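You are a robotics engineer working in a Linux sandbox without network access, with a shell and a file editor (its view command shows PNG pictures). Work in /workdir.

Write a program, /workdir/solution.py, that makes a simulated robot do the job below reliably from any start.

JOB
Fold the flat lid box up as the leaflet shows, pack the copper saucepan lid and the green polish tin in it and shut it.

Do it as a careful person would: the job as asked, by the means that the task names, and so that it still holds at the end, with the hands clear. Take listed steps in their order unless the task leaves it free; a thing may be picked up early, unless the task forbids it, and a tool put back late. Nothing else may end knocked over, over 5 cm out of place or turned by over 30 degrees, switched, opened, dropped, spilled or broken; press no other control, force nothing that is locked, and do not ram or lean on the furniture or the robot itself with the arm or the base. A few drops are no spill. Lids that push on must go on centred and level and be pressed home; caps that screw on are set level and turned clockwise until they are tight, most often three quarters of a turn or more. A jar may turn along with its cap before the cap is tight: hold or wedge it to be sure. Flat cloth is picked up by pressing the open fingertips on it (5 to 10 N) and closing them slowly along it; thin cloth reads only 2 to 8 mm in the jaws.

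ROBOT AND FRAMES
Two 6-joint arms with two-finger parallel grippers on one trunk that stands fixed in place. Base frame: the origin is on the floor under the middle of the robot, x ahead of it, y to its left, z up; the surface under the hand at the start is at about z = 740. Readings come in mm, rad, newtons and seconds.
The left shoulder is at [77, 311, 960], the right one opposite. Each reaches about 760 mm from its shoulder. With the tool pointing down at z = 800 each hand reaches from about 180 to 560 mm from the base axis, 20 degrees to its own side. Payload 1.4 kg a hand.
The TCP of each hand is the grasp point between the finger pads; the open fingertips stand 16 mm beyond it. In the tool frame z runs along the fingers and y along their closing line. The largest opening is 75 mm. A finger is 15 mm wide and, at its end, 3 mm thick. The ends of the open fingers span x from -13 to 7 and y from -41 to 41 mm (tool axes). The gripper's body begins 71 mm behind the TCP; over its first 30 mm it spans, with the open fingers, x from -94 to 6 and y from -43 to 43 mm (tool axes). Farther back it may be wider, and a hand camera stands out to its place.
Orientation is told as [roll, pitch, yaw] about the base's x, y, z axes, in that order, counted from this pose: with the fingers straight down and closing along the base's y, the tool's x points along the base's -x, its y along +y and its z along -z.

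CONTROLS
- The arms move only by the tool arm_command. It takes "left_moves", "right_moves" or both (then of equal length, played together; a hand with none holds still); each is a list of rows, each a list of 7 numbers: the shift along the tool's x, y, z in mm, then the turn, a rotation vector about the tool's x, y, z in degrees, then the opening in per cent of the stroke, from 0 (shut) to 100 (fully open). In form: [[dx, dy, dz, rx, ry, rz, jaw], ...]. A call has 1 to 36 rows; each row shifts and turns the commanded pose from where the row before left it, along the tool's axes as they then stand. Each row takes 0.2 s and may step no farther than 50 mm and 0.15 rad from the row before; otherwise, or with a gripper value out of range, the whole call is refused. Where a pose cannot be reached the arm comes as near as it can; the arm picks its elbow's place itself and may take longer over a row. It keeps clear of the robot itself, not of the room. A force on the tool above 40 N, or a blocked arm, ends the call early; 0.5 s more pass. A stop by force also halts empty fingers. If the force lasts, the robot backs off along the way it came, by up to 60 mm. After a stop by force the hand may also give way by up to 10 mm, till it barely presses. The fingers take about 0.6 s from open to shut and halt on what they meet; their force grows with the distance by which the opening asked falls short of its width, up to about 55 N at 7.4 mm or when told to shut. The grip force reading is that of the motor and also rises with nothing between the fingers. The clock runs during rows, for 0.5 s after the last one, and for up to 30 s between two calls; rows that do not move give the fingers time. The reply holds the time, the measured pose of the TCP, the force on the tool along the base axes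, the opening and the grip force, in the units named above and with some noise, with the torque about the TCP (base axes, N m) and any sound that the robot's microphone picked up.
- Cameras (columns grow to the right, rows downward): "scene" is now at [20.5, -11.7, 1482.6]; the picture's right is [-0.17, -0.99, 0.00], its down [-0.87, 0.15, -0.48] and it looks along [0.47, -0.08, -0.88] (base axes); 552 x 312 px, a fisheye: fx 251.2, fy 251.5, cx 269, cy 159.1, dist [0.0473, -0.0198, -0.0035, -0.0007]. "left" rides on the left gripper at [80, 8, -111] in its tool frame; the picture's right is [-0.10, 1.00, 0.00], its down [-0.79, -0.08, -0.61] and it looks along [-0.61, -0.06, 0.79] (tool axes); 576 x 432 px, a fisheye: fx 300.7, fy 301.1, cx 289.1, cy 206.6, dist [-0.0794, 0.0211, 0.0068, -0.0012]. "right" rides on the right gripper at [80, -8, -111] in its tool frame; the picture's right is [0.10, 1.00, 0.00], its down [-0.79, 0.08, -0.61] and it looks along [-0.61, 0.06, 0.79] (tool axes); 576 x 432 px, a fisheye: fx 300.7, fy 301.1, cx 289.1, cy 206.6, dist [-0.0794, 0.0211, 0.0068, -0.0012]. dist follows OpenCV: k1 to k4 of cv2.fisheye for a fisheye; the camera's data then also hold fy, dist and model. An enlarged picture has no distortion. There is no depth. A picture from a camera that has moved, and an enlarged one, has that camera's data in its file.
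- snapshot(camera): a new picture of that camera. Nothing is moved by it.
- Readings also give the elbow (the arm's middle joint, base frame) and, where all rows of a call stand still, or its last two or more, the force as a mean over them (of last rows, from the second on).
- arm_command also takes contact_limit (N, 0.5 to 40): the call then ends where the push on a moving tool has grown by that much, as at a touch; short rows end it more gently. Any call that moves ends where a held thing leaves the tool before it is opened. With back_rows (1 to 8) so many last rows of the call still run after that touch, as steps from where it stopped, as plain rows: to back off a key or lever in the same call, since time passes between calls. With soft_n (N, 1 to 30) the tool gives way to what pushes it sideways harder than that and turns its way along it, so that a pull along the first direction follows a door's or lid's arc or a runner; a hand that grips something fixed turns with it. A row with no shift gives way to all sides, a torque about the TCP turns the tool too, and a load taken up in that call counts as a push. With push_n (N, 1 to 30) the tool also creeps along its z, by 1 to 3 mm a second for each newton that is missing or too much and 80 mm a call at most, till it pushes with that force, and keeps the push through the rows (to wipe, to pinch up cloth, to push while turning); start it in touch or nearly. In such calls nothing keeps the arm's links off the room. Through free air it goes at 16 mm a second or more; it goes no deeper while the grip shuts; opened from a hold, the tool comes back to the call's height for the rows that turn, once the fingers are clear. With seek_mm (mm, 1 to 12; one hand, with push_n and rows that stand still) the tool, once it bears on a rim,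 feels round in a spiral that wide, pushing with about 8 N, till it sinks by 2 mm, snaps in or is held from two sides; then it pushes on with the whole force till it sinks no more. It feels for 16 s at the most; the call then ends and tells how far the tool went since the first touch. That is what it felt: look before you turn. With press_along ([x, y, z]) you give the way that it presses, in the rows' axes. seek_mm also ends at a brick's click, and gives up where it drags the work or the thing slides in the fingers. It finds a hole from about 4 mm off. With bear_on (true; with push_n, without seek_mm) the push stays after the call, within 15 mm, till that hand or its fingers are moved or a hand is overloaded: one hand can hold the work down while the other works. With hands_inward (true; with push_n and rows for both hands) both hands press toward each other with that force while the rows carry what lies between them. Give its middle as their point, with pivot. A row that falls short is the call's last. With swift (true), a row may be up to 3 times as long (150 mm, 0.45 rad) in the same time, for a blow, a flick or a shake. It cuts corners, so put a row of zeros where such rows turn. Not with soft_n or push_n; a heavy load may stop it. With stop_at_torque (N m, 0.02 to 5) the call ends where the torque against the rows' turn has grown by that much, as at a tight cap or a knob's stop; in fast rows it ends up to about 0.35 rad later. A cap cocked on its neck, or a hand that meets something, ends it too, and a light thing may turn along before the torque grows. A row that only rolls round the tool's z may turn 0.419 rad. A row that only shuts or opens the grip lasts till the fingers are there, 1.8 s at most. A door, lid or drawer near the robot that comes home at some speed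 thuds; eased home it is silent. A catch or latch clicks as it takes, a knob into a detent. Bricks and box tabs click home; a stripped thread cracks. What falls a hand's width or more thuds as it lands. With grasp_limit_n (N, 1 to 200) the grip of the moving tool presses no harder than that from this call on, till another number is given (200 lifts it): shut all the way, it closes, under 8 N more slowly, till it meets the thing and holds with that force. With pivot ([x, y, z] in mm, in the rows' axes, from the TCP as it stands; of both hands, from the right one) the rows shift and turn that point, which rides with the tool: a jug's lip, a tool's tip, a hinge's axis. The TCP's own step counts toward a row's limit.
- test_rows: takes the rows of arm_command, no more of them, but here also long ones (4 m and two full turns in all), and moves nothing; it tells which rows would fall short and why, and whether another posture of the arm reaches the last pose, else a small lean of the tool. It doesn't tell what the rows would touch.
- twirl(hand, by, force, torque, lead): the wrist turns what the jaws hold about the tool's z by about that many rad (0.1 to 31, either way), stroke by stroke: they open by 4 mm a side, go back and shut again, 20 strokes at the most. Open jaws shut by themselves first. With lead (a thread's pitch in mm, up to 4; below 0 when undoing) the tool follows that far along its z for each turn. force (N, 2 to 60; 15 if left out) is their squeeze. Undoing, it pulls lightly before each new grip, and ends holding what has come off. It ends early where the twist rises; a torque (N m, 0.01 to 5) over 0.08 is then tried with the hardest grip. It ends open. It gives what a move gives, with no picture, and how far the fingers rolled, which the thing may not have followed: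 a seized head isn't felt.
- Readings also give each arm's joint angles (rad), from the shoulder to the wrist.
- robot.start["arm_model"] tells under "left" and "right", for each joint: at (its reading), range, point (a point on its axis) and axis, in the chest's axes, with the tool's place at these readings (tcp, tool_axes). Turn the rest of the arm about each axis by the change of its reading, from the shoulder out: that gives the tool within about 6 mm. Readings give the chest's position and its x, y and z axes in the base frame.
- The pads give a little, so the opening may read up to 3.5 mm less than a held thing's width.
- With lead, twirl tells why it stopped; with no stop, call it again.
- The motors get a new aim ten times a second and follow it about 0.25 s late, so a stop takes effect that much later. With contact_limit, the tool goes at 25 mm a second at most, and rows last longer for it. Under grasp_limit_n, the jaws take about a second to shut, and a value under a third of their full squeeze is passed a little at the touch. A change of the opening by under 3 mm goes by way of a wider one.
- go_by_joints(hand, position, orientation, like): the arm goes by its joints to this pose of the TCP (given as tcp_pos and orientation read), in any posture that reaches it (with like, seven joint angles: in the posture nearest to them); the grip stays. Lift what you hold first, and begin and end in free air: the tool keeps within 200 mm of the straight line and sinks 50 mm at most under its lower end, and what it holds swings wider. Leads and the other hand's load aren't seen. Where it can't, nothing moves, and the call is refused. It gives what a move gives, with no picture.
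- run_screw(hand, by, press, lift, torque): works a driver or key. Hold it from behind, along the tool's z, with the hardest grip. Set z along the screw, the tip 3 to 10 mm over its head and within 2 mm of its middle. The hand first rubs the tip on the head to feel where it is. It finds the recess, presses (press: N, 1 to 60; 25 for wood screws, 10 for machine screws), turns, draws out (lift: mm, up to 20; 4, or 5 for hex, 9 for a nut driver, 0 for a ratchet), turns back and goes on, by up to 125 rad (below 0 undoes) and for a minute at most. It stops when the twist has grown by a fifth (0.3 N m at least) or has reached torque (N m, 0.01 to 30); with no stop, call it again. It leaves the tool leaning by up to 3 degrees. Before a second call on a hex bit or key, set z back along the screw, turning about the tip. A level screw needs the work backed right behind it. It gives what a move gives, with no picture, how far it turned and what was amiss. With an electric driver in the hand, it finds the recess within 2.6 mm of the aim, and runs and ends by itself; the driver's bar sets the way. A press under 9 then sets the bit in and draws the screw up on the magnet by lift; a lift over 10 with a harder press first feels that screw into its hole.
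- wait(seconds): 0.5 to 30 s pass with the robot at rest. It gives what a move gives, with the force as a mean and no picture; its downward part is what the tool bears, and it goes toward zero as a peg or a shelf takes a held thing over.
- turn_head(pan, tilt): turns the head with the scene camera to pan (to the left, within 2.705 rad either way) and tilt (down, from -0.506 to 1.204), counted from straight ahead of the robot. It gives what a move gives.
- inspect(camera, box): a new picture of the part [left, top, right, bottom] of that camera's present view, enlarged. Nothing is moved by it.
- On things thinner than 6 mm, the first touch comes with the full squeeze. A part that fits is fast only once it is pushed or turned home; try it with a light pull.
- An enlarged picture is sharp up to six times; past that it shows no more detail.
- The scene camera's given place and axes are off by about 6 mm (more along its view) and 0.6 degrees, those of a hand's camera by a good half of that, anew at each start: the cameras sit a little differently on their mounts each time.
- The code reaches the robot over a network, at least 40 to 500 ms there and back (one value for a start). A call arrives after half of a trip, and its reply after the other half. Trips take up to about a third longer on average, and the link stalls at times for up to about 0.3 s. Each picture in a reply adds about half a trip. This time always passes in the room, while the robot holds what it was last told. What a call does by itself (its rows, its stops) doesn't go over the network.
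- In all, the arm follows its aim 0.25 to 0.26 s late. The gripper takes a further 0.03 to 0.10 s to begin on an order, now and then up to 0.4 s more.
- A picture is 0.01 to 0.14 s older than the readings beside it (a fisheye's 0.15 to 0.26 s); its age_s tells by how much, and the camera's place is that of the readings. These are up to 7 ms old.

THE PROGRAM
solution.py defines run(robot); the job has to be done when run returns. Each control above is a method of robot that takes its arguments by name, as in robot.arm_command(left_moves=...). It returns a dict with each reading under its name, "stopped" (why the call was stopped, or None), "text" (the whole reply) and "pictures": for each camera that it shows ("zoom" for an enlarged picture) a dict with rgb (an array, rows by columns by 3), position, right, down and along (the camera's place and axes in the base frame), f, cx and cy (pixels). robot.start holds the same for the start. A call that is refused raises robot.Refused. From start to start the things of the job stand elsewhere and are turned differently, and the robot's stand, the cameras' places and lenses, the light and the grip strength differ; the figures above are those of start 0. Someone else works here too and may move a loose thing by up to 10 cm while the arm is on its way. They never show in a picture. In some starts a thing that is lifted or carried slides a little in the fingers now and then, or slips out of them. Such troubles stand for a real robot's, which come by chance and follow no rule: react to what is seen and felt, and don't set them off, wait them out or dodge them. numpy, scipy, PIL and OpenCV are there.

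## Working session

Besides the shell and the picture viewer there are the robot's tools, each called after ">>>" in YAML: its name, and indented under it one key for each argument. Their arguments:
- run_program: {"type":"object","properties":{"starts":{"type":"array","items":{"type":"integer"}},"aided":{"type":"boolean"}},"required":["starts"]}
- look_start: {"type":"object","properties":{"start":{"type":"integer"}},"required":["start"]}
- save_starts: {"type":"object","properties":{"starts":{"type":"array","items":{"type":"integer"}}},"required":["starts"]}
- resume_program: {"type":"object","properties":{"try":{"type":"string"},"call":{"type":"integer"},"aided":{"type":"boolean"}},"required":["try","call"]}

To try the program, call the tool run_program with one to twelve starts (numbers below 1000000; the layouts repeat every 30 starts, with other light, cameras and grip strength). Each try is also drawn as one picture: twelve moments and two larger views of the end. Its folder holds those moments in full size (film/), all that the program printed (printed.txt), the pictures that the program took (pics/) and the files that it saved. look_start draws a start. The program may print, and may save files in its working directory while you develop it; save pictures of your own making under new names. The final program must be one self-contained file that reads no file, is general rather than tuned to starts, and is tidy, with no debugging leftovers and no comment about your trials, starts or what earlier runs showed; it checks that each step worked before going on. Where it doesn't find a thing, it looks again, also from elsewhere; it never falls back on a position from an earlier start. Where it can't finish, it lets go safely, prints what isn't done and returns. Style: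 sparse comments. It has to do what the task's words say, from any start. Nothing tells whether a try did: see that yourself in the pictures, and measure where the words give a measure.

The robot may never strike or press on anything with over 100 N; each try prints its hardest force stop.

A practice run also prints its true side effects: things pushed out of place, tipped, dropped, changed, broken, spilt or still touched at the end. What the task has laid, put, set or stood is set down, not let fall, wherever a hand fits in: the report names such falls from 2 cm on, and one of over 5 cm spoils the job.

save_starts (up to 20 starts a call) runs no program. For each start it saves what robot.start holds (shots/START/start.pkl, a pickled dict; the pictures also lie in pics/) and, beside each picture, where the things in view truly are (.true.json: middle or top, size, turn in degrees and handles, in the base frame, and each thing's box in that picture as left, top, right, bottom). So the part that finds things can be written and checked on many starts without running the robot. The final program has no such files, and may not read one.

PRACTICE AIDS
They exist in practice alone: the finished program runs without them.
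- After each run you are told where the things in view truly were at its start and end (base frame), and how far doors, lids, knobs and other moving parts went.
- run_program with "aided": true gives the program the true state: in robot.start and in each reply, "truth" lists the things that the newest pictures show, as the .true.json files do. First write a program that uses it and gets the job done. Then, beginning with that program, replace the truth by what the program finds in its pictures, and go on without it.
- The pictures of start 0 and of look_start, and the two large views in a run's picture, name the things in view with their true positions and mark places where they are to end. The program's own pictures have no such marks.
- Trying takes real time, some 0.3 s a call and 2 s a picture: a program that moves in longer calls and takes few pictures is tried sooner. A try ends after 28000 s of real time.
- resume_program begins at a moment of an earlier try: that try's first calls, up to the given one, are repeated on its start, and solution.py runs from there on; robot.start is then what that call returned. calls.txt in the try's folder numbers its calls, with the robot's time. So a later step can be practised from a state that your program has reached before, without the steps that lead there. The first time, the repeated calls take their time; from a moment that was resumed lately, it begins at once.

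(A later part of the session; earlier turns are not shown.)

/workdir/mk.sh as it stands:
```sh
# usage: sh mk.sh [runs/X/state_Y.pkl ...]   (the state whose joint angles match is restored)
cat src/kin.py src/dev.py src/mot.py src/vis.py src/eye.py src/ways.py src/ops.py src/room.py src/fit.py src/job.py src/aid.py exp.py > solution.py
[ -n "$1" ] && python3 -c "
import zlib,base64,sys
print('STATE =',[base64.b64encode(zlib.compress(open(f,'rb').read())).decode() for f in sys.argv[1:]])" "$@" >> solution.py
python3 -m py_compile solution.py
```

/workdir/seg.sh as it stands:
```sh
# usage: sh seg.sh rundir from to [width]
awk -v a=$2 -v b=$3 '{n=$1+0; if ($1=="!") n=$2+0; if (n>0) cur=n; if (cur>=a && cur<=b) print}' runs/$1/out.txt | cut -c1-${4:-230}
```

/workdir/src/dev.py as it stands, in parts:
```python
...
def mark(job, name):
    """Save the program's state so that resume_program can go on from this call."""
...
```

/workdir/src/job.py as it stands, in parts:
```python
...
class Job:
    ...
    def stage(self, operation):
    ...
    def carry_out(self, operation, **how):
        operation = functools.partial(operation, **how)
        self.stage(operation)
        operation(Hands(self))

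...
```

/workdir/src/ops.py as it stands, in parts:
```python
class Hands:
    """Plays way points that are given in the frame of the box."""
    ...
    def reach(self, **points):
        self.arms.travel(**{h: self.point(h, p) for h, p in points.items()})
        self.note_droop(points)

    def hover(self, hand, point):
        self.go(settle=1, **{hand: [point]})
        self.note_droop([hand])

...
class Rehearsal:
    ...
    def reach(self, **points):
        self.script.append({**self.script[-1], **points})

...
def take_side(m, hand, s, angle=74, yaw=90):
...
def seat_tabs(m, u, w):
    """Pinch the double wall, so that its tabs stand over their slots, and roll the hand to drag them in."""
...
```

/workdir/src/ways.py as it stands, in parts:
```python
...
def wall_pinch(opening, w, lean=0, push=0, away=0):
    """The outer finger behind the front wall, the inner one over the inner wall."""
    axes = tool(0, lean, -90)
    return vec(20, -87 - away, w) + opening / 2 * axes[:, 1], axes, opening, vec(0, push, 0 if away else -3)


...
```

```bash
cd /workdir && sh seg.sh 065_start38 284 355 170 | grep -E "roll_front|seen.*FW|MISS|^plan"; for s in 106 117 34 35 40 92 96; do echo "-- $s"; grep -E "roll_front r" runs/065_start$s/out.txt | sed -n 3,8p | sed -E 's/ roll_front r at//' | cut -c1-130; done
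```

```text
  seen [397.7  23.2 -18.1] d[-0.6  0.8 -0.2] S-=72/74 FW=38/40 WT=1/2 IW=6/1 [0]
plan [397.7  23.2 -18.1] -> [400. -16. -20.] 11 ['right', 1, 90]
plan [398.8 -14.4 -19.9] -> [398.8 -14.4 -19.9] 18 None
310 roll_front l at [-110.9 34.9 22.6] o2.1 g52 err [21 -11 13] F [-2 0 20]  |
311 roll_front r at [ 12.2 -240.8 92.3] o29.8 g0 err [0 -3 1] F [-0 0 3]  | S-=73
313 roll_front r at [ 11.6 -114 63.2] o74.5 g0 err [-2 -4 -1] F [-3 -4 1]  | 412,-20,1 S+=79 FE-=89 FE+=89 FW=87 WT=4 IW=3
314 roll_front l at [-103.4 33.3 24 ] o2.1 g52 err [10 -11 11] F [-3 2 18]  | S-=90
315 roll_front r at [10.3 -71.2 52.1] o42.2 g0 err [-1 -1 6] F [ 0 -10 12]  | 416,-17,0 y-18 S-=89 S+=80 FE-=107 FE+=95 FW=91 WT=27 IW=67
316 roll_front r at [11.4 -70.8 59.5] o50.4 g0 err [-0 -2 -1] F [3 2 -0]  | FE-=90 FE+=92 FW=90 WT=24 IW=45
317 roll_front r at [ 9.2 -72.5 46.3] o41.6 g0 err [-2 0 14] F [1 -7 27]  | S+=81 FE-=101 FE+=93 FW=91 WT=23 IW=88
318 roll_front r at [ 9.9 -73.6 56.9] o50.4 g1 err [-2 -5 -4] F [4 0 -2]  | S-=90 S+=82 FE-=89 FE+=88 FW=83 WT=22 IW=62
319 roll_front r at [ 9.7 -68.4 36.7] o46.4 g1 err [-2 4 5] F [4 2 6]  | S-=89 S+=83 FE-=90 FE+=92 FW=90 WT=29 IW=95
320 roll_front r at [ 8.1 -73.8 22.9] o31.5 g12 err [-3 9 14] F [2 -2 24]  | S+=85 FE+=90 FW=89 WT=36 IW=110
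MISSED front wall up and rolled over the right hand holds 31.5 mm
  seen [406.3  -5.6 -18.7] d[-1.   0.  -0.8] S-=85/86 FE-=86/84 FE+=90/82 FW=46/51 WT=43/16 IW=39/58 [0]
plan [406.3  -5.6 -18.7] -> [400. -16. -20.] 12 ['right', 1, 90]
plan [402.1 -15.1 -19.4] -> [402.1 -15.1 -19.4] 18 None
341 roll_front l at [-111.2 32.6 23.4] o2.1 g52 err [20 -13 13] F [-7 -0 22]  |
342 roll_front r at [ 17.2 -239.4 91.3] o30.0 g0 err [1 -2 -0] F [0 -1 3]  |
344 roll_front r at [ 14.9 -109 66.3] o75.0 g0 err [-2 0 0] F [-3 -1 1]  |
345 roll_front l at [-103 32.2 24.6] o2.1 g52 err [ 9 -12 11] F [-3 0 18]  | S-=90 FE-=87 FW=49
346 roll_front r at [14.7 -72.7 48.9] o55.2 g11 err [-1 -3 1] F [-5 -7 6]  | 416,-17,0 y-18 S+=80 FE-=89 FE+=88 FW=73 WT=18 IW=86
347 roll_front r at [14.7 -85.8 49.3] o53.8 g14 err [-1 -18 -13] F [4 -6 4]  | S+=81 FE-=88 FE+=81 FW=55 WT=15 IW=92
348 roll_front r at [15.4 -65.6 41.5] o53.1 g15 err [-0 7 8] F [-2 -3 12]  | S+=90 FE-=89 FE+=121 FW=84 IW=95
349 roll_front r at [13.7 -70 19.2] o48.7 g15 err [-2 12 8] F [-5 -1 14]  | S+=92 FE+=102 FW=82 WT=16 IW=105
MISSED front wall up and rolled over the right hand holds 48.7 mm
plan [408.5  -3.  -18. ] -> [400. -16. -20.] 12 ['right', 1, 90]
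-- 106
288 [18 -66.7 49.5] o42.6 g2 err [4 -0 2] F [3 -4 6]  | 422,-112,0 y-2 S-=91 S+=88 FE+=105 FW=90 WT=79 IW=13
289 [16.5 -67.8 58 ] o50.1 g2 err [4 -4 -5] F [-2 -2 2]  | S+=85 FE+=95 WT=60 IW=6
290 [15.5 -65.7 37.2] o43.0 g0 err [2 3 2] F [-3 -2 6]  | 422,-113,0 S+=90 FE+=92 WT=98 IW=18
291 [14.4 -76.1 15.2] o24.6 g13 err [1 3 3] F [-2 -0 7]  | FE+=90 WT=97 IW=61
292 [13.9 -83 16.6] o8.5 g60 err [0 0 3] F [5 1 6]  | S+=88 WT=70 IW=110
293 [13.9 -84.5 16.6] o8.5 g60 err [0 1 3] F [7 2 6]  |
-- 117
235 [16.2 -67.1 50.9] o42.1 g3 err [2 1 3] F [0 -4 7]  | 415,-93,0 y0 S+=86 FE+=107 WT=75 IW=14
236 [14 -68.7 59.8] o50.2 g2 err [2 -3 -2] F [1 -3 2]  | 416,-93,0 S+=85 FE+=95 WT=57 IW=6
237 [13.6 -66.9 38.7] o41.8 g0 err [1 5 4] F [-5 -2 6]  | S+=91 FE+=93 WT=98 IW=17
238 [12.6 -77.2 15.4] o24.1 g14 err [0 4 4] F [-6 -1 9]  | S+=90 FE+=90 WT=97 IW=62
239 [12.2 -83.5 16 ] o8.8 g28 err [-0 3 3] F [-5 -1 4]  | S+=88 WT=70 IW=110
240 [12.6 -84 16.2] o8.8 g29 err [0 4 3] F [3 1 7]  |
-- 34
230 [15.7 -65.6 48.7] o44.3 g3 err [1 2 4] F [-5 -2 5]  | 418,-38,0 y0 S+=88 FE+=106 FW=90 WT=81 IW=12
231 [14.4 -67.3 58.8] o50.2 g2 err [1 -3 -0] F [4 -2 1]  | S+=86 FE+=94 WT=60 IW=5
232 [14.1 -66.3 37.2] o42.1 g0 err [-1 4 6] F [-5 -3 5]  | S+=90 FE+=93 WT=98 IW=21
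233 [13.3 -75.6 13.3] o25.6 g17 err [-2 5 5] F [-6 -4 7]  | FE+=90 WT=97 IW=61
234 [13.5 -83.1 14.1] o8.5 g59 err [-1 1 4] F [-4 -1 5]  | 418,-39,0 S+=88 WT=72 IW=108
235 [13.7 -84 14 ] o8.3 g59 err [-1 2 4] F [-0 2 4]  |
-- 35
386 [13 -65.2 53.1] o42.3 g4 err [-3 0 4] F [0 -4 8]  | 431,-32,0 y6 S+=86 FE+=107 FW=90 WT=73 IW=14
387 [12.5 -66.1 61.1] o50.2 g1 err [-2 -4 -3] F [-0 -2 3]  | S+=85 FE+=95 WT=56 IW=6
388 [12.3 -65.8 38.5] o41.8 g0 err [-4 3 2] F [-6 -3 6]  | S+=90 FE+=93 WT=98 IW=19
389 [12 -75.8 16 ] o24.6 g14 err [-4 3 3] F [7 2 6]  | FE+=90 WT=97 IW=62
390 [10.9 -83.3 16.6] o8.7 g45 err [-4 -0 1] F [-6 -1 4]  | 432,-32,0 S+=88 WT=71 IW=109
391 [11.2 -84.3 16.9] o8.7 g46 err [-4 1 2] F [7 4 6]  |
-- 40
248 [15.1 -68.8 52.3] o42.1 g2 err [0 2 6] F [-4 -6 8]  | 408,-10,0 y-11 S+=86 FE+=106 WT=75 IW=14
249 [14.4 -70.1 60.4] o50.4 g0 err [0 -1 -1] F [2 -1 0]  | S+=85 FE+=94 WT=59 IW=6
250 [13.6 -68.1 36.3] o41.9 g1 err [0 6 3] F [-4 -5 7]  | y-10 S+=90 FE+=93 WT=98 IW=23
251 [14.4 -77.4 12.6] o25.5 g15 err [-0 6 3] F [1 2 7]  | y-11 FE+=90 WT=96 IW=63
252 [14.2 -84.2 13.3] o8.5 g60 err [-1 3 1] F [5 4 6]  | 407,-11,0 S+=88 WT=70 IW=110
253 [14.4 -85.8 13.4] o8.5 g60 err [-1 4 2] F [6 4 4]  |
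-- 92
271 [16.9 -67.3 50.3] o43.0 g1 err [3 0 2] F [-2 -5 7]  | 410,-137,0 y-6 S+=86 FE+=107 WT=74 IW=14
272 [15.5 -69.1 60.3] o50.5 g1 err [3 -4 -3] F [4 -3 2]  | S+=84 FE+=96 WT=55 IW=6
273 [15.1 -67.5 36.5] o42.2 g0 err [1 3 1] F [-5 -3 6]  | S+=90 FE+=93 WT=98 IW=19
274 [13.6 -76.2 14.3] o24.5 g16 err [0 4 2] F [-3 -2 8]  | FE+=90 WT=97 IW=61
275 [13.1 -84.2 14.9] o8.6 g43 err [-0 1 0] F [2 -1 4]  | S+=88 WT=71 IW=109
276 [13.3 -85.5 14.8] o8.6 g42 err [0 2 0] F [3 2 5]  |
-- 96
242 [14.3 -68.7 53.7] o42.8 g0 err [4 0 6] F [2 -3 8]  | 424,-2,0 y11 S+=84 FE+=112 FW=91 WT=72 IW=12
243 [12.5 -67.1 61.7] o49.8 g0 err [3 -2 -1] F [-5 -1 3]  | FE+=96 FW=90 WT=55 IW=6
244 [12 -70 39.6] o42.0 g0 err [1 2 5] F [-6 -3 8]  | S-=90 S+=90 FE+=93 WT=96 IW=25
245 [13.3 -75.9 16.1] o23.6 g14 err [1 5 5] F [7 2 8]  | 424,-3,0 y10 FE+=90 FW=89 IW=64
246 [12.7 -82.6 16.7] o8.4 g61 err [0 2 3] F [9 3 7]  | 424,-4,0 S-=89 S+=88 FW=90 WT=75 IW=105
247 [13.6 -83.9 16.1] o8.4 g60 err [-0 3 3] F [-10 -1 6]  | y9 S+=89
```

```bash
cd /workdir && sh seg.sh 065_start37 40 207 200 | grep -E "E-=|MARK|^\{|fold_ears r|fold_side.*S.=|prise.*S.=" | sed -E 's/ err \[[^]]*\]//' | cut -c1-150
cat > exp.py <<'E'


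def roll_front(m):
    grip = take_side(m, 'left', -1)
    m.go(left=[grip(0, 0, 6), grip(0, 0, 13)])
    m.reach(right=wall_pinch(30, 80, 50, away=160))
    m.hover('right', wall_pinch(30, 11, 50, away=137))
    m.go(speed=80, right=[wall_pinch(opening, w, 50, push, away) for opening, w, push, away in (
        (40, 10, 0, 118), (65, 10, 0, 123), (75, 20, 0.5, 112), (75, 32, 1, 81), (75, 35, 2, 49))])
    grip = functools.partial(grip, angle=90)
    m.go(speed=80, left=[grip(0, 0, 13)])
    H = np.array(((75, 35, 50, 2, 49), (54, 46, 50, 5, 0), (50, 44, 41, 5, 0), (46, 42, 32, 4, 0), (42, 41, 20, 2, 0)), float)
    if isinstance(m, Hands): mark(m.job, 'upright')
    for t in (0.25, 0.5, 0.75, 1, 1.5, 2, 2.5, 3, 3.5, 4):
        m.go(speed=60, grasp_limit_n=18, right=[wall_pinch(*[np.interp(t, range(5), c) for c in H.T])])
    if not isinstance(m, Hands): seat_tabs(m, 20, 17)


def go(job, a, robot):
    job.carry_out(roll_front)
E
sh mk.sh runs/065_start38/state_front_wall_up0.pkl
```

```text
57 prise r at [-124.5 -46.6 4.9] o67.2 g13 F [-6 1 20]  | S-=3
58 prise r at [-122.8 -46.7 8.6] o66.7 g12 F [-6 -1 19]  | S-=11
59 prise r at [-121.1 -46.5 12.5] o66.2 g9 F [-6 -3 16]  | S-=20
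62 prise r at [-125.8 -46.6 6.8] o75.1 g0 F [1 6 2]  | 408,32,1 S-=5
71 prise r at [-123.6 -47.1 5.6] o68.3 g14 F [-4 3 20]  | S-=10
72 prise r at [-122.4 -46.8 8.9] o67.8 g12 F [-5 -3 18]  | S-=17
73 prise r at [-121.2 -47.5 14.7] o62.4 g9 F [-3 6 15]  | 407,32,0 S-=30
78 prise r at [-128.3 -46 6.4] o75.1 g0 F [0 3 2]  | 409,31,0 S-=12
87 fold_side r at [-94.3 -43.2 49.1] o22.7 g1 F [-6 -5 4] gap40 | 414,27,0 y-22 S-=86
88 fold_side r at [-60.6 -44.3 30.5] o22.7 g2 F [-7 -7 18] gap21 | S-=141 FE-=-11 BE-=-11
89 fold_side r at [-57.2 -44 25.2] o22.7 g1 F [-3 -4 16] gap16 | S-=151 FE-=-43 BE-=-42
90 fold_side r at [-56.3 -43 23 ] o22.7 g1 F [-2 -5 12] gap12 | S-=156 FE-=-63 BE-=-63
91 fold_side r at [-123.3 -37.4 103.1] o22.4 g0 F [-0 1 -3] gap59 | S-=84 FE-=-30 BE-=-30
== MARK sides_up0 call 100 time 138.9 | 414,27,0 y-22 t0 BE-=-30
{'s': 1, 'hand': 'right', 'flat': np.True_, 'roll': 12, 'lean': 4, 'yaw': 90}
  seen [379.8  17.7 -23.9] d[-0.7 -0.6  0.4] S-=88/88 FE-=89/-30 W-=3/0 [1064, 1068, 1038, 1028]
130 prise r at [118.8 -46.1 1.3] o67.0 g9 F [0 -3 19]  | S+=4
131 prise r at [118 -46 4.7] o66.4 g8 F [4 3 20]  | S+=11
132 prise r at [116.4 -46.1 9.3] o65.6 g11 F [2 3 21]  | S+=20
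134 prise r at [124.3 -46.5 5.1] o74.8 g0 F [-7 -8 1]  | S+=5
  seen [382.1  16.5 -23.7] d[-0.4 -0.8 -0.4] S+=3/5 BE-=4/-30 WT=-6/-0 [1083, 1071, 1064, 1074]
147 prise r at [118.9 -44.1 1.3] o65.6 g11 F [5 3 21]  | S+=9
148 prise r at [117.9 -44.5 4.7] o65.1 g9 F [1 -1 19]  | S+=16
149 prise r at [115.5 -44.3 11.1] o64.0 g12 F [3 3 20]  | S+=29
151 prise r at [125.1 -45.1 5.4] o74.8 g0 F [-6 -8 1]  | S+=10
166 fold_side r at [92.5 -39.3 47.8] o21.9 g2 F [4 0 2] gap43 | 388,16,0 S+=86
167 fold_side r at [60.4 -38.4 28.3] o21.9 g2 F [6 1 8] gap21 | S+=138 FE+=-5 BE+=-5
168 fold_side r at [58.1 -39 25.7] o21.9 g2 F [5 0 8] gap22 | S+=141 FE+=-12 BE+=-12
169 fold_side r at [57.3 -39 25.2] o21.9 g2 F [8 0 10] gap24 | S+=142 FE+=-15 BE+=-15
170 fold_side r at [117.5 -42.3 100.6] o21.6 g0 F [-0 0 -3]  | S+=81
== MARK sides_up1 call 179 time 288.4 | 388,16,0 y-23 t0 BE-=-30
182 fold_ears r at [ 90.2 -126.5 91.7] o72.6 g0 F [-4 -3 2]  |
195 fold_ears r at [27.5 -60.9 25.8] o72.6 g0 F [-2 -3 4]  | S+=76 FE+=127
196 fold_ears r at [31.1 -55.4 21.5] o72.6 g0 F [-2 -3 2] gap56 | FE+=135
197 fold_ears r at [31.1 -55.2 21.5] o72.6 g0 F [-1 -1 2] gap56 |
198 fold_ears r at [ 32.3 -110.9 94.7] o72.6 g0 F [-0 0 -3]  | FE+=76
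  seen [383.1  15.  -23.5] d[-0.4 -0.2 -0.3] S+=76/76 FE+=76/76 BE-=7/-30 [1049, 1062, 1069, 1080]
== MARK front_ears_in0 call 207 time 351.1 | 388,16,1 y-23 t0 BE-=-30
```

>>> resume_program:
  try: "065_start38"
  call: 286
  aided: true

```text
start 38: the program ran to its end; ended at 712 s after 39 calls; force stops 0; side effects: lid box front is still touched; lid box inner is still touched; lid box left side is still touched; picture: runs/066_start38/film.png
truly, at the start (base frame, mm): flat lid box middle [476.0, 86.0, 741.0], turned -11.0 degrees; copper saucepan lid middle [428.0, 511.0, 755.0], turned 98.0 degrees; flat lid box inside top [477.0, 88.0, 743.0], turned -11.0 degrees; green polish tin middle [494.0, -330.0, 749.0], turned 39.0 degrees; flat lid box left lid wing middle [401.0, 331.0, 741.0], turned to 0.0 degrees (shut 90.0, open 0.0); flat lid box lid flap middle [536.0, 408.0, 741.0], turned to 0.0 degrees (shut 90.0, open 0.0); flat lid box lid middle [517.0, 306.0, 741.0], turned to 0.0 degrees (shut 90.0, open 0.0); flat lid box left back ear middle [370.0, 220.0, 741.0], turned to 0.0 degrees (shut 90.0, open 0.0); flat lid box inner wall middle [444.0, -86.0, 741.0], turned to -0.0 degrees (shut 90.0, open 0.0)
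truly, at the end (base frame, mm): flat lid box middle [438.0, -48.0, 741.0], turned 6.0 degrees; copper saucepan lid middle [435.0, 583.0, 755.0], turned 99.0 degrees; flat lid box inside top [438.0, -46.0, 743.0], turned 6.0 degrees; green polish tin middle [501.0, -400.0, 749.0], turned 40.0 degrees; flat lid box wall top middle [447.0, -130.0, 797.0], turned to 74.2 degrees (shut 90.0, open 0.0); flat lid box inner wall middle [443.0, -100.0, 800.0], turned to 12.7 degrees (shut 90.0, open 0.0); flat lid box left side middle [336.0, -59.0, 769.0], turned to 89.3 degrees (shut 90.0, open 0.0); flat lid box front wall middle [447.0, -134.0, 769.0], turned to 90.5 degrees (shut 90.0, open 0.0); flat lid box left back ear middle [355.0, 34.0, 769.0], turned to 76.5 degrees (shut 90.0, open 0.0); flat lid box right front ear middle [520.0, -116.0, 771.0], turned to 103.9 degrees (shut 90.0, open 0.0); flat lid box left front ear middle [375.0, -139.0, 769.0], turned to 90.0 degrees (shut 90.0, open 0.0); flat lid box right side middle [541.0, -37.0, 769.0], turned to 86.1 degrees (shut 90.0, open 0.0); flat lid box back wall middle [425.0, 66.0, 742.0], turned to 0.1 degrees (shut 90.0, open 0.0); flat lid box right back ear middle [502.0, 50.0, 771.0], turned to 76.0 degrees (shut 90.0, open 0.0); flat lid box left lid wing middle [295.0, 165.0, 742.0], turned to 0.6 degrees (shut 90.0, open 0.0); flat lid box lid middle [414.0, 174.0, 742.0], turned to -0.1 degrees (shut 90.0, open 0.0)
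truly, parts that move: flat lid box left lid wing turns from 90 (shut) to 0 (open) degrees: 0 at the start, 0 to 0.6 on the way, 0.6 at the end; flat lid box lid flap turns from 90 (shut) to 0 (open) degrees: 0 at the start, 0 to 0 on the way, 0 at the end; flat lid box lid turns from 90 (shut) to 0 (open) degrees: 0 at the start, -0.2 to 0.3 on the way, -0.1 at the end; flat lid box left back ear turns from 90 (shut) to 0 (open) degrees: 0 at the start, -35.5 to 135.8 on the way, 76.5 at the end; flat lid box inner wall turns from 90 (shut) to 0 (open) degrees: -0 at the start, -0 to 13.2 on the way, 12.7 at the end; flat lid box left side turns from 90 (shut) to 0 (open) degrees: 0 at the start, 0 to 148.9 on the way, 89.3 at the end; flat lid box back wall turns from 90 (shut) to 0 (open) degrees: -0 at the start, -0.6 to 0.3 on the way, 0.1 at the end; flat lid box left front ear turns from 90 (shut) to 0 (open) degrees: -0 at the start, -35.5 to 132.6 on the way, 90 at the end
```

```bash
cd /workdir && grep -E "roll_front|plan" runs/066_start38/out.txt | cut -c1-150; grep -E "^(left|right) 6|cal res|blank" runs/065_start38/out.txt; grep -E "raise_front r" runs/065_start38/out.txt | tail -5 | cut -c1-140;  grep -E "raise_front r" runs/065_start40/out.txt | tail -5 | cut -c1-140
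```

```text
plan [397.7  23.2 -18.1] -> [420. -48.   4.] 6 ['left', -1, 90]
plan [421.6 -47.1   3.8] -> [421.6 -47.1   3.8] 15 None
311 roll_front l at [-111.8 31 23.9] o2.1 g52 err [17 -22 19] F [-4 -0 19]  | 435,-51,0 S-=73
312 roll_front r at [ 15.2 -237.4 89.9] o29.6 g0 err [-0 -1 -2] F [-10 4 1]  | 435,-52,0
314 roll_front r at [ 14 -111.2 62.2] o74.5 g0 err [-1 -4 -4] F [6 -3 -2]  | S+=75 FE-=89 FE+=89 FW=88 WT=4 IW=3
315 roll_front l at [-105.6 31.1 25.3] o2.1 g51 err [ 9 -21 16] F [-3 3 19]  | 436,-52,0 S-=89 FE-=90
316 roll_front r at [ 13 -100.9 64.3] o71.2 g0 err [1 -5 -4] F [9 -4 -2]  | 436,-51,0 y5 FE+=92 FW=90 WT=8 IW=6
317 roll_front r at [13.7 -91.5 66.7] o64.5 g0 err [1 -6 -3] F [5 -6 -1]  | 436,-50,0 WT=13 IW=11
318 roll_front r at [12.2 -83.7 66.8] o58.6 g0 err [4 -8 -5] F [6 -7 -1]  | 438,-48,1 y6 FE+=94 FW=91 WT=20 IW=13
319 roll_front r at [12.6 -73.4 63.9] o55.0 g0 err [4 -6 -2] F [8 -6 -0]  | 438,-48,0 S+=76 FE-=92 FE+=97 WT=34
320 roll_front r at [12.4 -71.6 63.9] o51.9 g0 err [4 -6 0] F [6 -5 -0]  | S+=77 FE+=98 WT=39
321 roll_front r at [11.8 -68.4 62.3] o50.2 g0 err [3 -4 1] F [-3 -4 2]  | S+=78 FE-=91 FE+=100 WT=46 IW=12
322 roll_front r at [11.7 -66.8 59.5] o48.3 g3 err [2 -3 2] F [4 -4 2]  | S+=80 FE-=90 FE+=102 FW=90 WT=54
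323 roll_front r at [11.6 -65.9 56.8] o46.6 g4 err [2 -2 2] F [5 -4 2]  | S+=82 WT=61 IW=13
324 roll_front r at [11.4 -65.8 54 ] o45.1 g5 err [2 -1 4] F [5 -3 4]  | S+=84 FE+=104 WT=68
325 roll_front r at [11.5 -66.6 52.1] o42.2 g1 err [1 1 6] F [-5 -3 6]  | S+=86 WT=74
>> blank found 0
blank 1.2 [465.4  90.3 -11. ] 281 [ 0.   0.6  3.6 -0.1 -0.3  0.2]
== MARK blank_found0 call 7 time 7.0 | 476,86,0 y-11 t0 
cal residual 0.36
left 6 [-0.9 -0.1  0.1 -0.1 -2.1 -1.6] [-8.7  5.5  1.7] [-4.7  1.7 -2.4  0.4  0.4 -0.3]
cal residual 0.27
right 6 [-0.8  0.4  0.3  2.4 -1.7 -0.1] [0.3 3.9 2.5] [ 0.9 -4.3 -4.3  0.1 -0.4 -0.4]
279 raise_front r at [ 5 -105.1 69.8] o75.0 g0 err [-1 -8 -6] F [-4 -7 1]  | 408,21,1 y-17 t0 S-=74 FW=42 WT=4
280 raise_front r at [ 6.1 -59.2 70.9] o75.0 g0 err [-4 -10 -4] F [-4 -8 1]  | 408,21,0 S+=76 FE-=87 FE+=88 FW=83 WT=2
281 raise_front r at [ 7.5 -63.3 68 ] o75.0 g0 err [-4 -9 -3] F [-0 -2 3]  | FE-=86 FE+=86 FW=78
282 raise_front r at [ 7.7 -64.2 65.5] o75.0 g0 err [-4 -9 -3] F [-0 -2 3]  | FE-=85 FW=77
283 raise_front r at [ 0.5 -155.4 126.8] o75.0 g0 err [-2 -1 -2] F [1 2 -2]  | FE-=76 FE+=76 FW=40
220 raise_front r at [13.2 -99.9 68.6] o75.0 g0 err [2 -7 -5] F [-5 -7 1]  | 405,71,2 y-10 t1 S-=76 S+=79 FE+=76 FW=44 WT=2
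221 raise_front r at [14.3 -53.5 69.4] o75.0 g0 err [-0 -9 -3] F [-6 -9 1]  | 405,71,0 t0 S-=75 S+=74 FE-=89 FE+=89 FW=89
222 raise_front r at [13.8 -58 65.1] o75.0 g1 err [0 -7 -4] F [4 1 -0]  | FE-=88 FE+=88 FW=85
223 raise_front r at [13.7 -59.7 64.9] o75.0 g0 err [1 -6 -4] F [5 1 -1]  | FE-=87 FE+=87 FW=82
224 raise_front r at [ 10.5 -149.7 127 ] o75.0 g0 err [2 0 1] F [2 2 -3]  | S-=74 FE-=75 FE+=76 FW=43
```

```bash
cd /workdir && cat > exp.py <<'E'


def trial(m):
    grip = take_side(m, 'left', -1)
    m.go(left=[grip(0, 0, 6), grip(0, 0, 13)])
    m.reach(right=wall_pinch(30, 80, 50, away=160))
    m.hover('right', wall_pinch(30, 11, 50, away=137))
    m.go(speed=80, right=[wall_pinch(opening, w, 50, push, away) for opening, w, push, away in (
        (40, 10, 0, 118), (65, 10, 0, 123), (75, 20, 0.5, 112), (75, 32, 1, 81), (75, 35, 2, 49))])
    grip = functools.partial(grip, angle=90)
    m.go(speed=80, left=[grip(0, 0, 13)])
    H = np.array(((75, 35, 50, 2, 49), (54, 46, 50, 5, 0), (50, 44, 41, 5, 0), (46, 42, 32, 4, 0), (42, 41, 20, 2, 0)), float)
    mark(m.job, 'upright')
    for t in (1, 2, 3, 4):
        m.go(speed=60, grasp_limit_n=18, right=[wall_pinch(*[np.interp(t, range(5), c) for c in H.T])])


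def go(job, a, robot):
    job.stage(roll_front)
    trial(Hands(job))
E
sh mk.sh runs/065_start38/state_front_wall_up0.pkl
```

```text
(no output)
```

>>> resume_program:
  try: "065_start38"
  call: 286
  aided: true

```text
start 38: the program ran to its end; ended at 698 s after 33 calls; force stops 0; side effects: lid box front is still touched; lid box inner is still touched; lid box left side is still touched; picture: runs/067_start38/film.png
truly, at the start (base frame, mm): flat lid box middle [476.0, 86.0, 741.0], turned -11.0 degrees; copper saucepan lid middle [428.0, 511.0, 755.0], turned 98.0 degrees; flat lid box inside top [477.0, 88.0, 743.0], turned -11.0 degrees; green polish tin middle [494.0, -330.0, 749.0], turned 39.0 degrees; flat lid box left lid wing middle [401.0, 331.0, 741.0], turned to 0.0 degrees (shut 90.0, open 0.0); flat lid box lid flap middle [536.0, 408.0, 741.0], turned to 0.0 degrees (shut 90.0, open 0.0); flat lid box lid middle [517.0, 306.0, 741.0], turned to 0.0 degrees (shut 90.0, open 0.0); flat lid box left back ear middle [370.0, 220.0, 741.0], turned to 0.0 degrees (shut 90.0, open 0.0); flat lid box inner wall middle [444.0, -86.0, 741.0], turned to -0.0 degrees (shut 90.0, open 0.0)
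truly, at the end (base frame, mm): flat lid box middle [417.0, -17.0, 741.0], turned -18.0 degrees; copper saucepan lid middle [435.0, 583.0, 755.0], turned 99.0 degrees; flat lid box inside top [417.0, -15.0, 743.0], turned -18.0 degrees; green polish tin middle [500.0, -421.0, 749.0], turned 39.0 degrees; flat lid box wall top middle [391.0, -97.0, 799.0], turned to 35.5 degrees (shut 90.0, open 0.0); flat lid box inner wall middle [400.0, -70.0, 800.0], turned to 59.1 degrees (shut 90.0, open 0.0); flat lid box left side middle [320.0, 14.0, 769.0], turned to 89.5 degrees (shut 90.0, open 0.0); flat lid box front wall middle [390.0, -99.0, 769.0], turned to 90.5 degrees (shut 90.0, open 0.0); flat lid box left back ear middle [374.0, 91.0, 769.0], turned to 76.4 degrees (shut 90.0, open 0.0); flat lid box right front ear middle [466.0, -117.0, 773.0], turned to 95.2 degrees (shut 90.0, open 0.0); flat lid box left front ear middle [323.0, -74.0, 769.0], turned to 90.1 degrees (shut 90.0, open 0.0); flat lid box right side middle [518.0, -49.0, 769.0], turned to 80.6 degrees (shut 90.0, open 0.0); flat lid box back wall middle [451.0, 92.0, 741.0], turned to 0.1 degrees (shut 90.0, open 0.0); flat lid box right back ear middle [518.0, 45.0, 773.0], turned to 76.0 degrees (shut 90.0, open 0.0); flat lid box left lid wing middle [373.0, 235.0, 742.0], turned to 0.6 degrees (shut 90.0, open 0.0); flat lid box lid middle [484.0, 196.0, 742.0], turned to -0.1 degrees (shut 90.0, open 0.0)
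truly, parts that move: flat lid box left lid wing turns from 90 (shut) to 0 (open) degrees: 0 at the start, 0 to 0.6 on the way, 0.6 at the end; flat lid box lid flap turns from 90 (shut) to 0 (open) degrees: 0 at the start, 0 to 0 on the way, 0 at the end; flat lid box lid turns from 90 (shut) to 0 (open) degrees: 0 at the start, -0.2 to 0.1 on the way, -0.1 at the end; flat lid box left back ear turns from 90 (shut) to 0 (open) degrees: 0 at the start, 0 to 76.6 on the way, 76.4 at the end; flat lid box inner wall turns from 90 (shut) to 0 (open) degrees: -0 at the start, -0 to 59.1 on the way, 59.1 at the end; flat lid box right front ear turns from 90 (shut) to 0 (open) degrees: 76.5 at the start, 76.5 to 96.7 on the way, 95.2 at the end; flat lid box wall top turns from 90 (shut) to 0 (open) degrees: 1.9 at the start, 1.8 to 39.5 on the way, 35.5 at the end; flat lid box front wall turns from 90 (shut) to 0 (open) degrees: 40.2 at the start, 38 to 90.7 on the way, 90.5 at the end
```

```bash
cd /workdir && grep -E "trial|plan|MARK" runs/067_start38/out.txt | cut -c1-150
```

```text
plan [397.7  23.2 -18.1] -> [400. -16. -20.] 11 ['right', 1, 90]
plan [399.2 -15.3 -20.2] -> [399.2 -15.3 -20.2] 18 None
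311 trial l at [-111 33.2 22.8] o2.1 g52 err [21 -11 14] F [-6 -0 22]  | S-=73
312 trial r at [ 15.5 -240.3 92 ] o29.8 g0 err [0 -3 0] F [-1 -0 3]  |
314 trial r at [ 12.6 -113.4 63.7] o74.5 g0 err [-2 -4 -1] F [-3 -4 1]  | 413,-21,1 S-=74 S+=79 FE-=89 FE+=89 FW=87 WT=4 IW=3
315 trial l at [-104.2 32.5 23.8] o2.1 g53 err [10 -11 11] F [-1 1 21]  | S-=90
== MARK upright call 315 time 690.2 | 413,-21,1 y-20 t0 S-=90 S+=79 FE-=89 FE+=89 BE-=76 BE+=76 FW=87 WT=4 IW=3
316 trial r at [10.9 -79.7 61 ] o55.2 g0 err [0 -7 -4] F [1 -7 5]  | 417,-17,0 y-18 FE-=91 FE+=95 FW=91 WT=34 IW=12
317 trial r at [10.7 -73.7 59.6] o51.7 g0 err [-0 -4 -1] F [1 -5 3]  | FE-=94 FE+=97 WT=40 IW=22
318 trial r at [10.5 -69.3 57.6] o46.0 g0 err [-1 -1 3] F [3 -3 5]  | S+=80 FE-=91 FE+=96 WT=39 IW=35
319 trial r at [10.5 -68.3 51.6] o42.0 g1 err [-1 3 6] F [-1 -5 9]  | S+=81 FE-=90 FE+=95 FW=90 WT=35 IW=59
== MARK end call 319 time 697.8 | 417,-17,0 y-18 t0 S-=90 S+=81 FE-=90 FE+=95 BE-=76 BE+=76 FW=90 WT=35 IW=59
```

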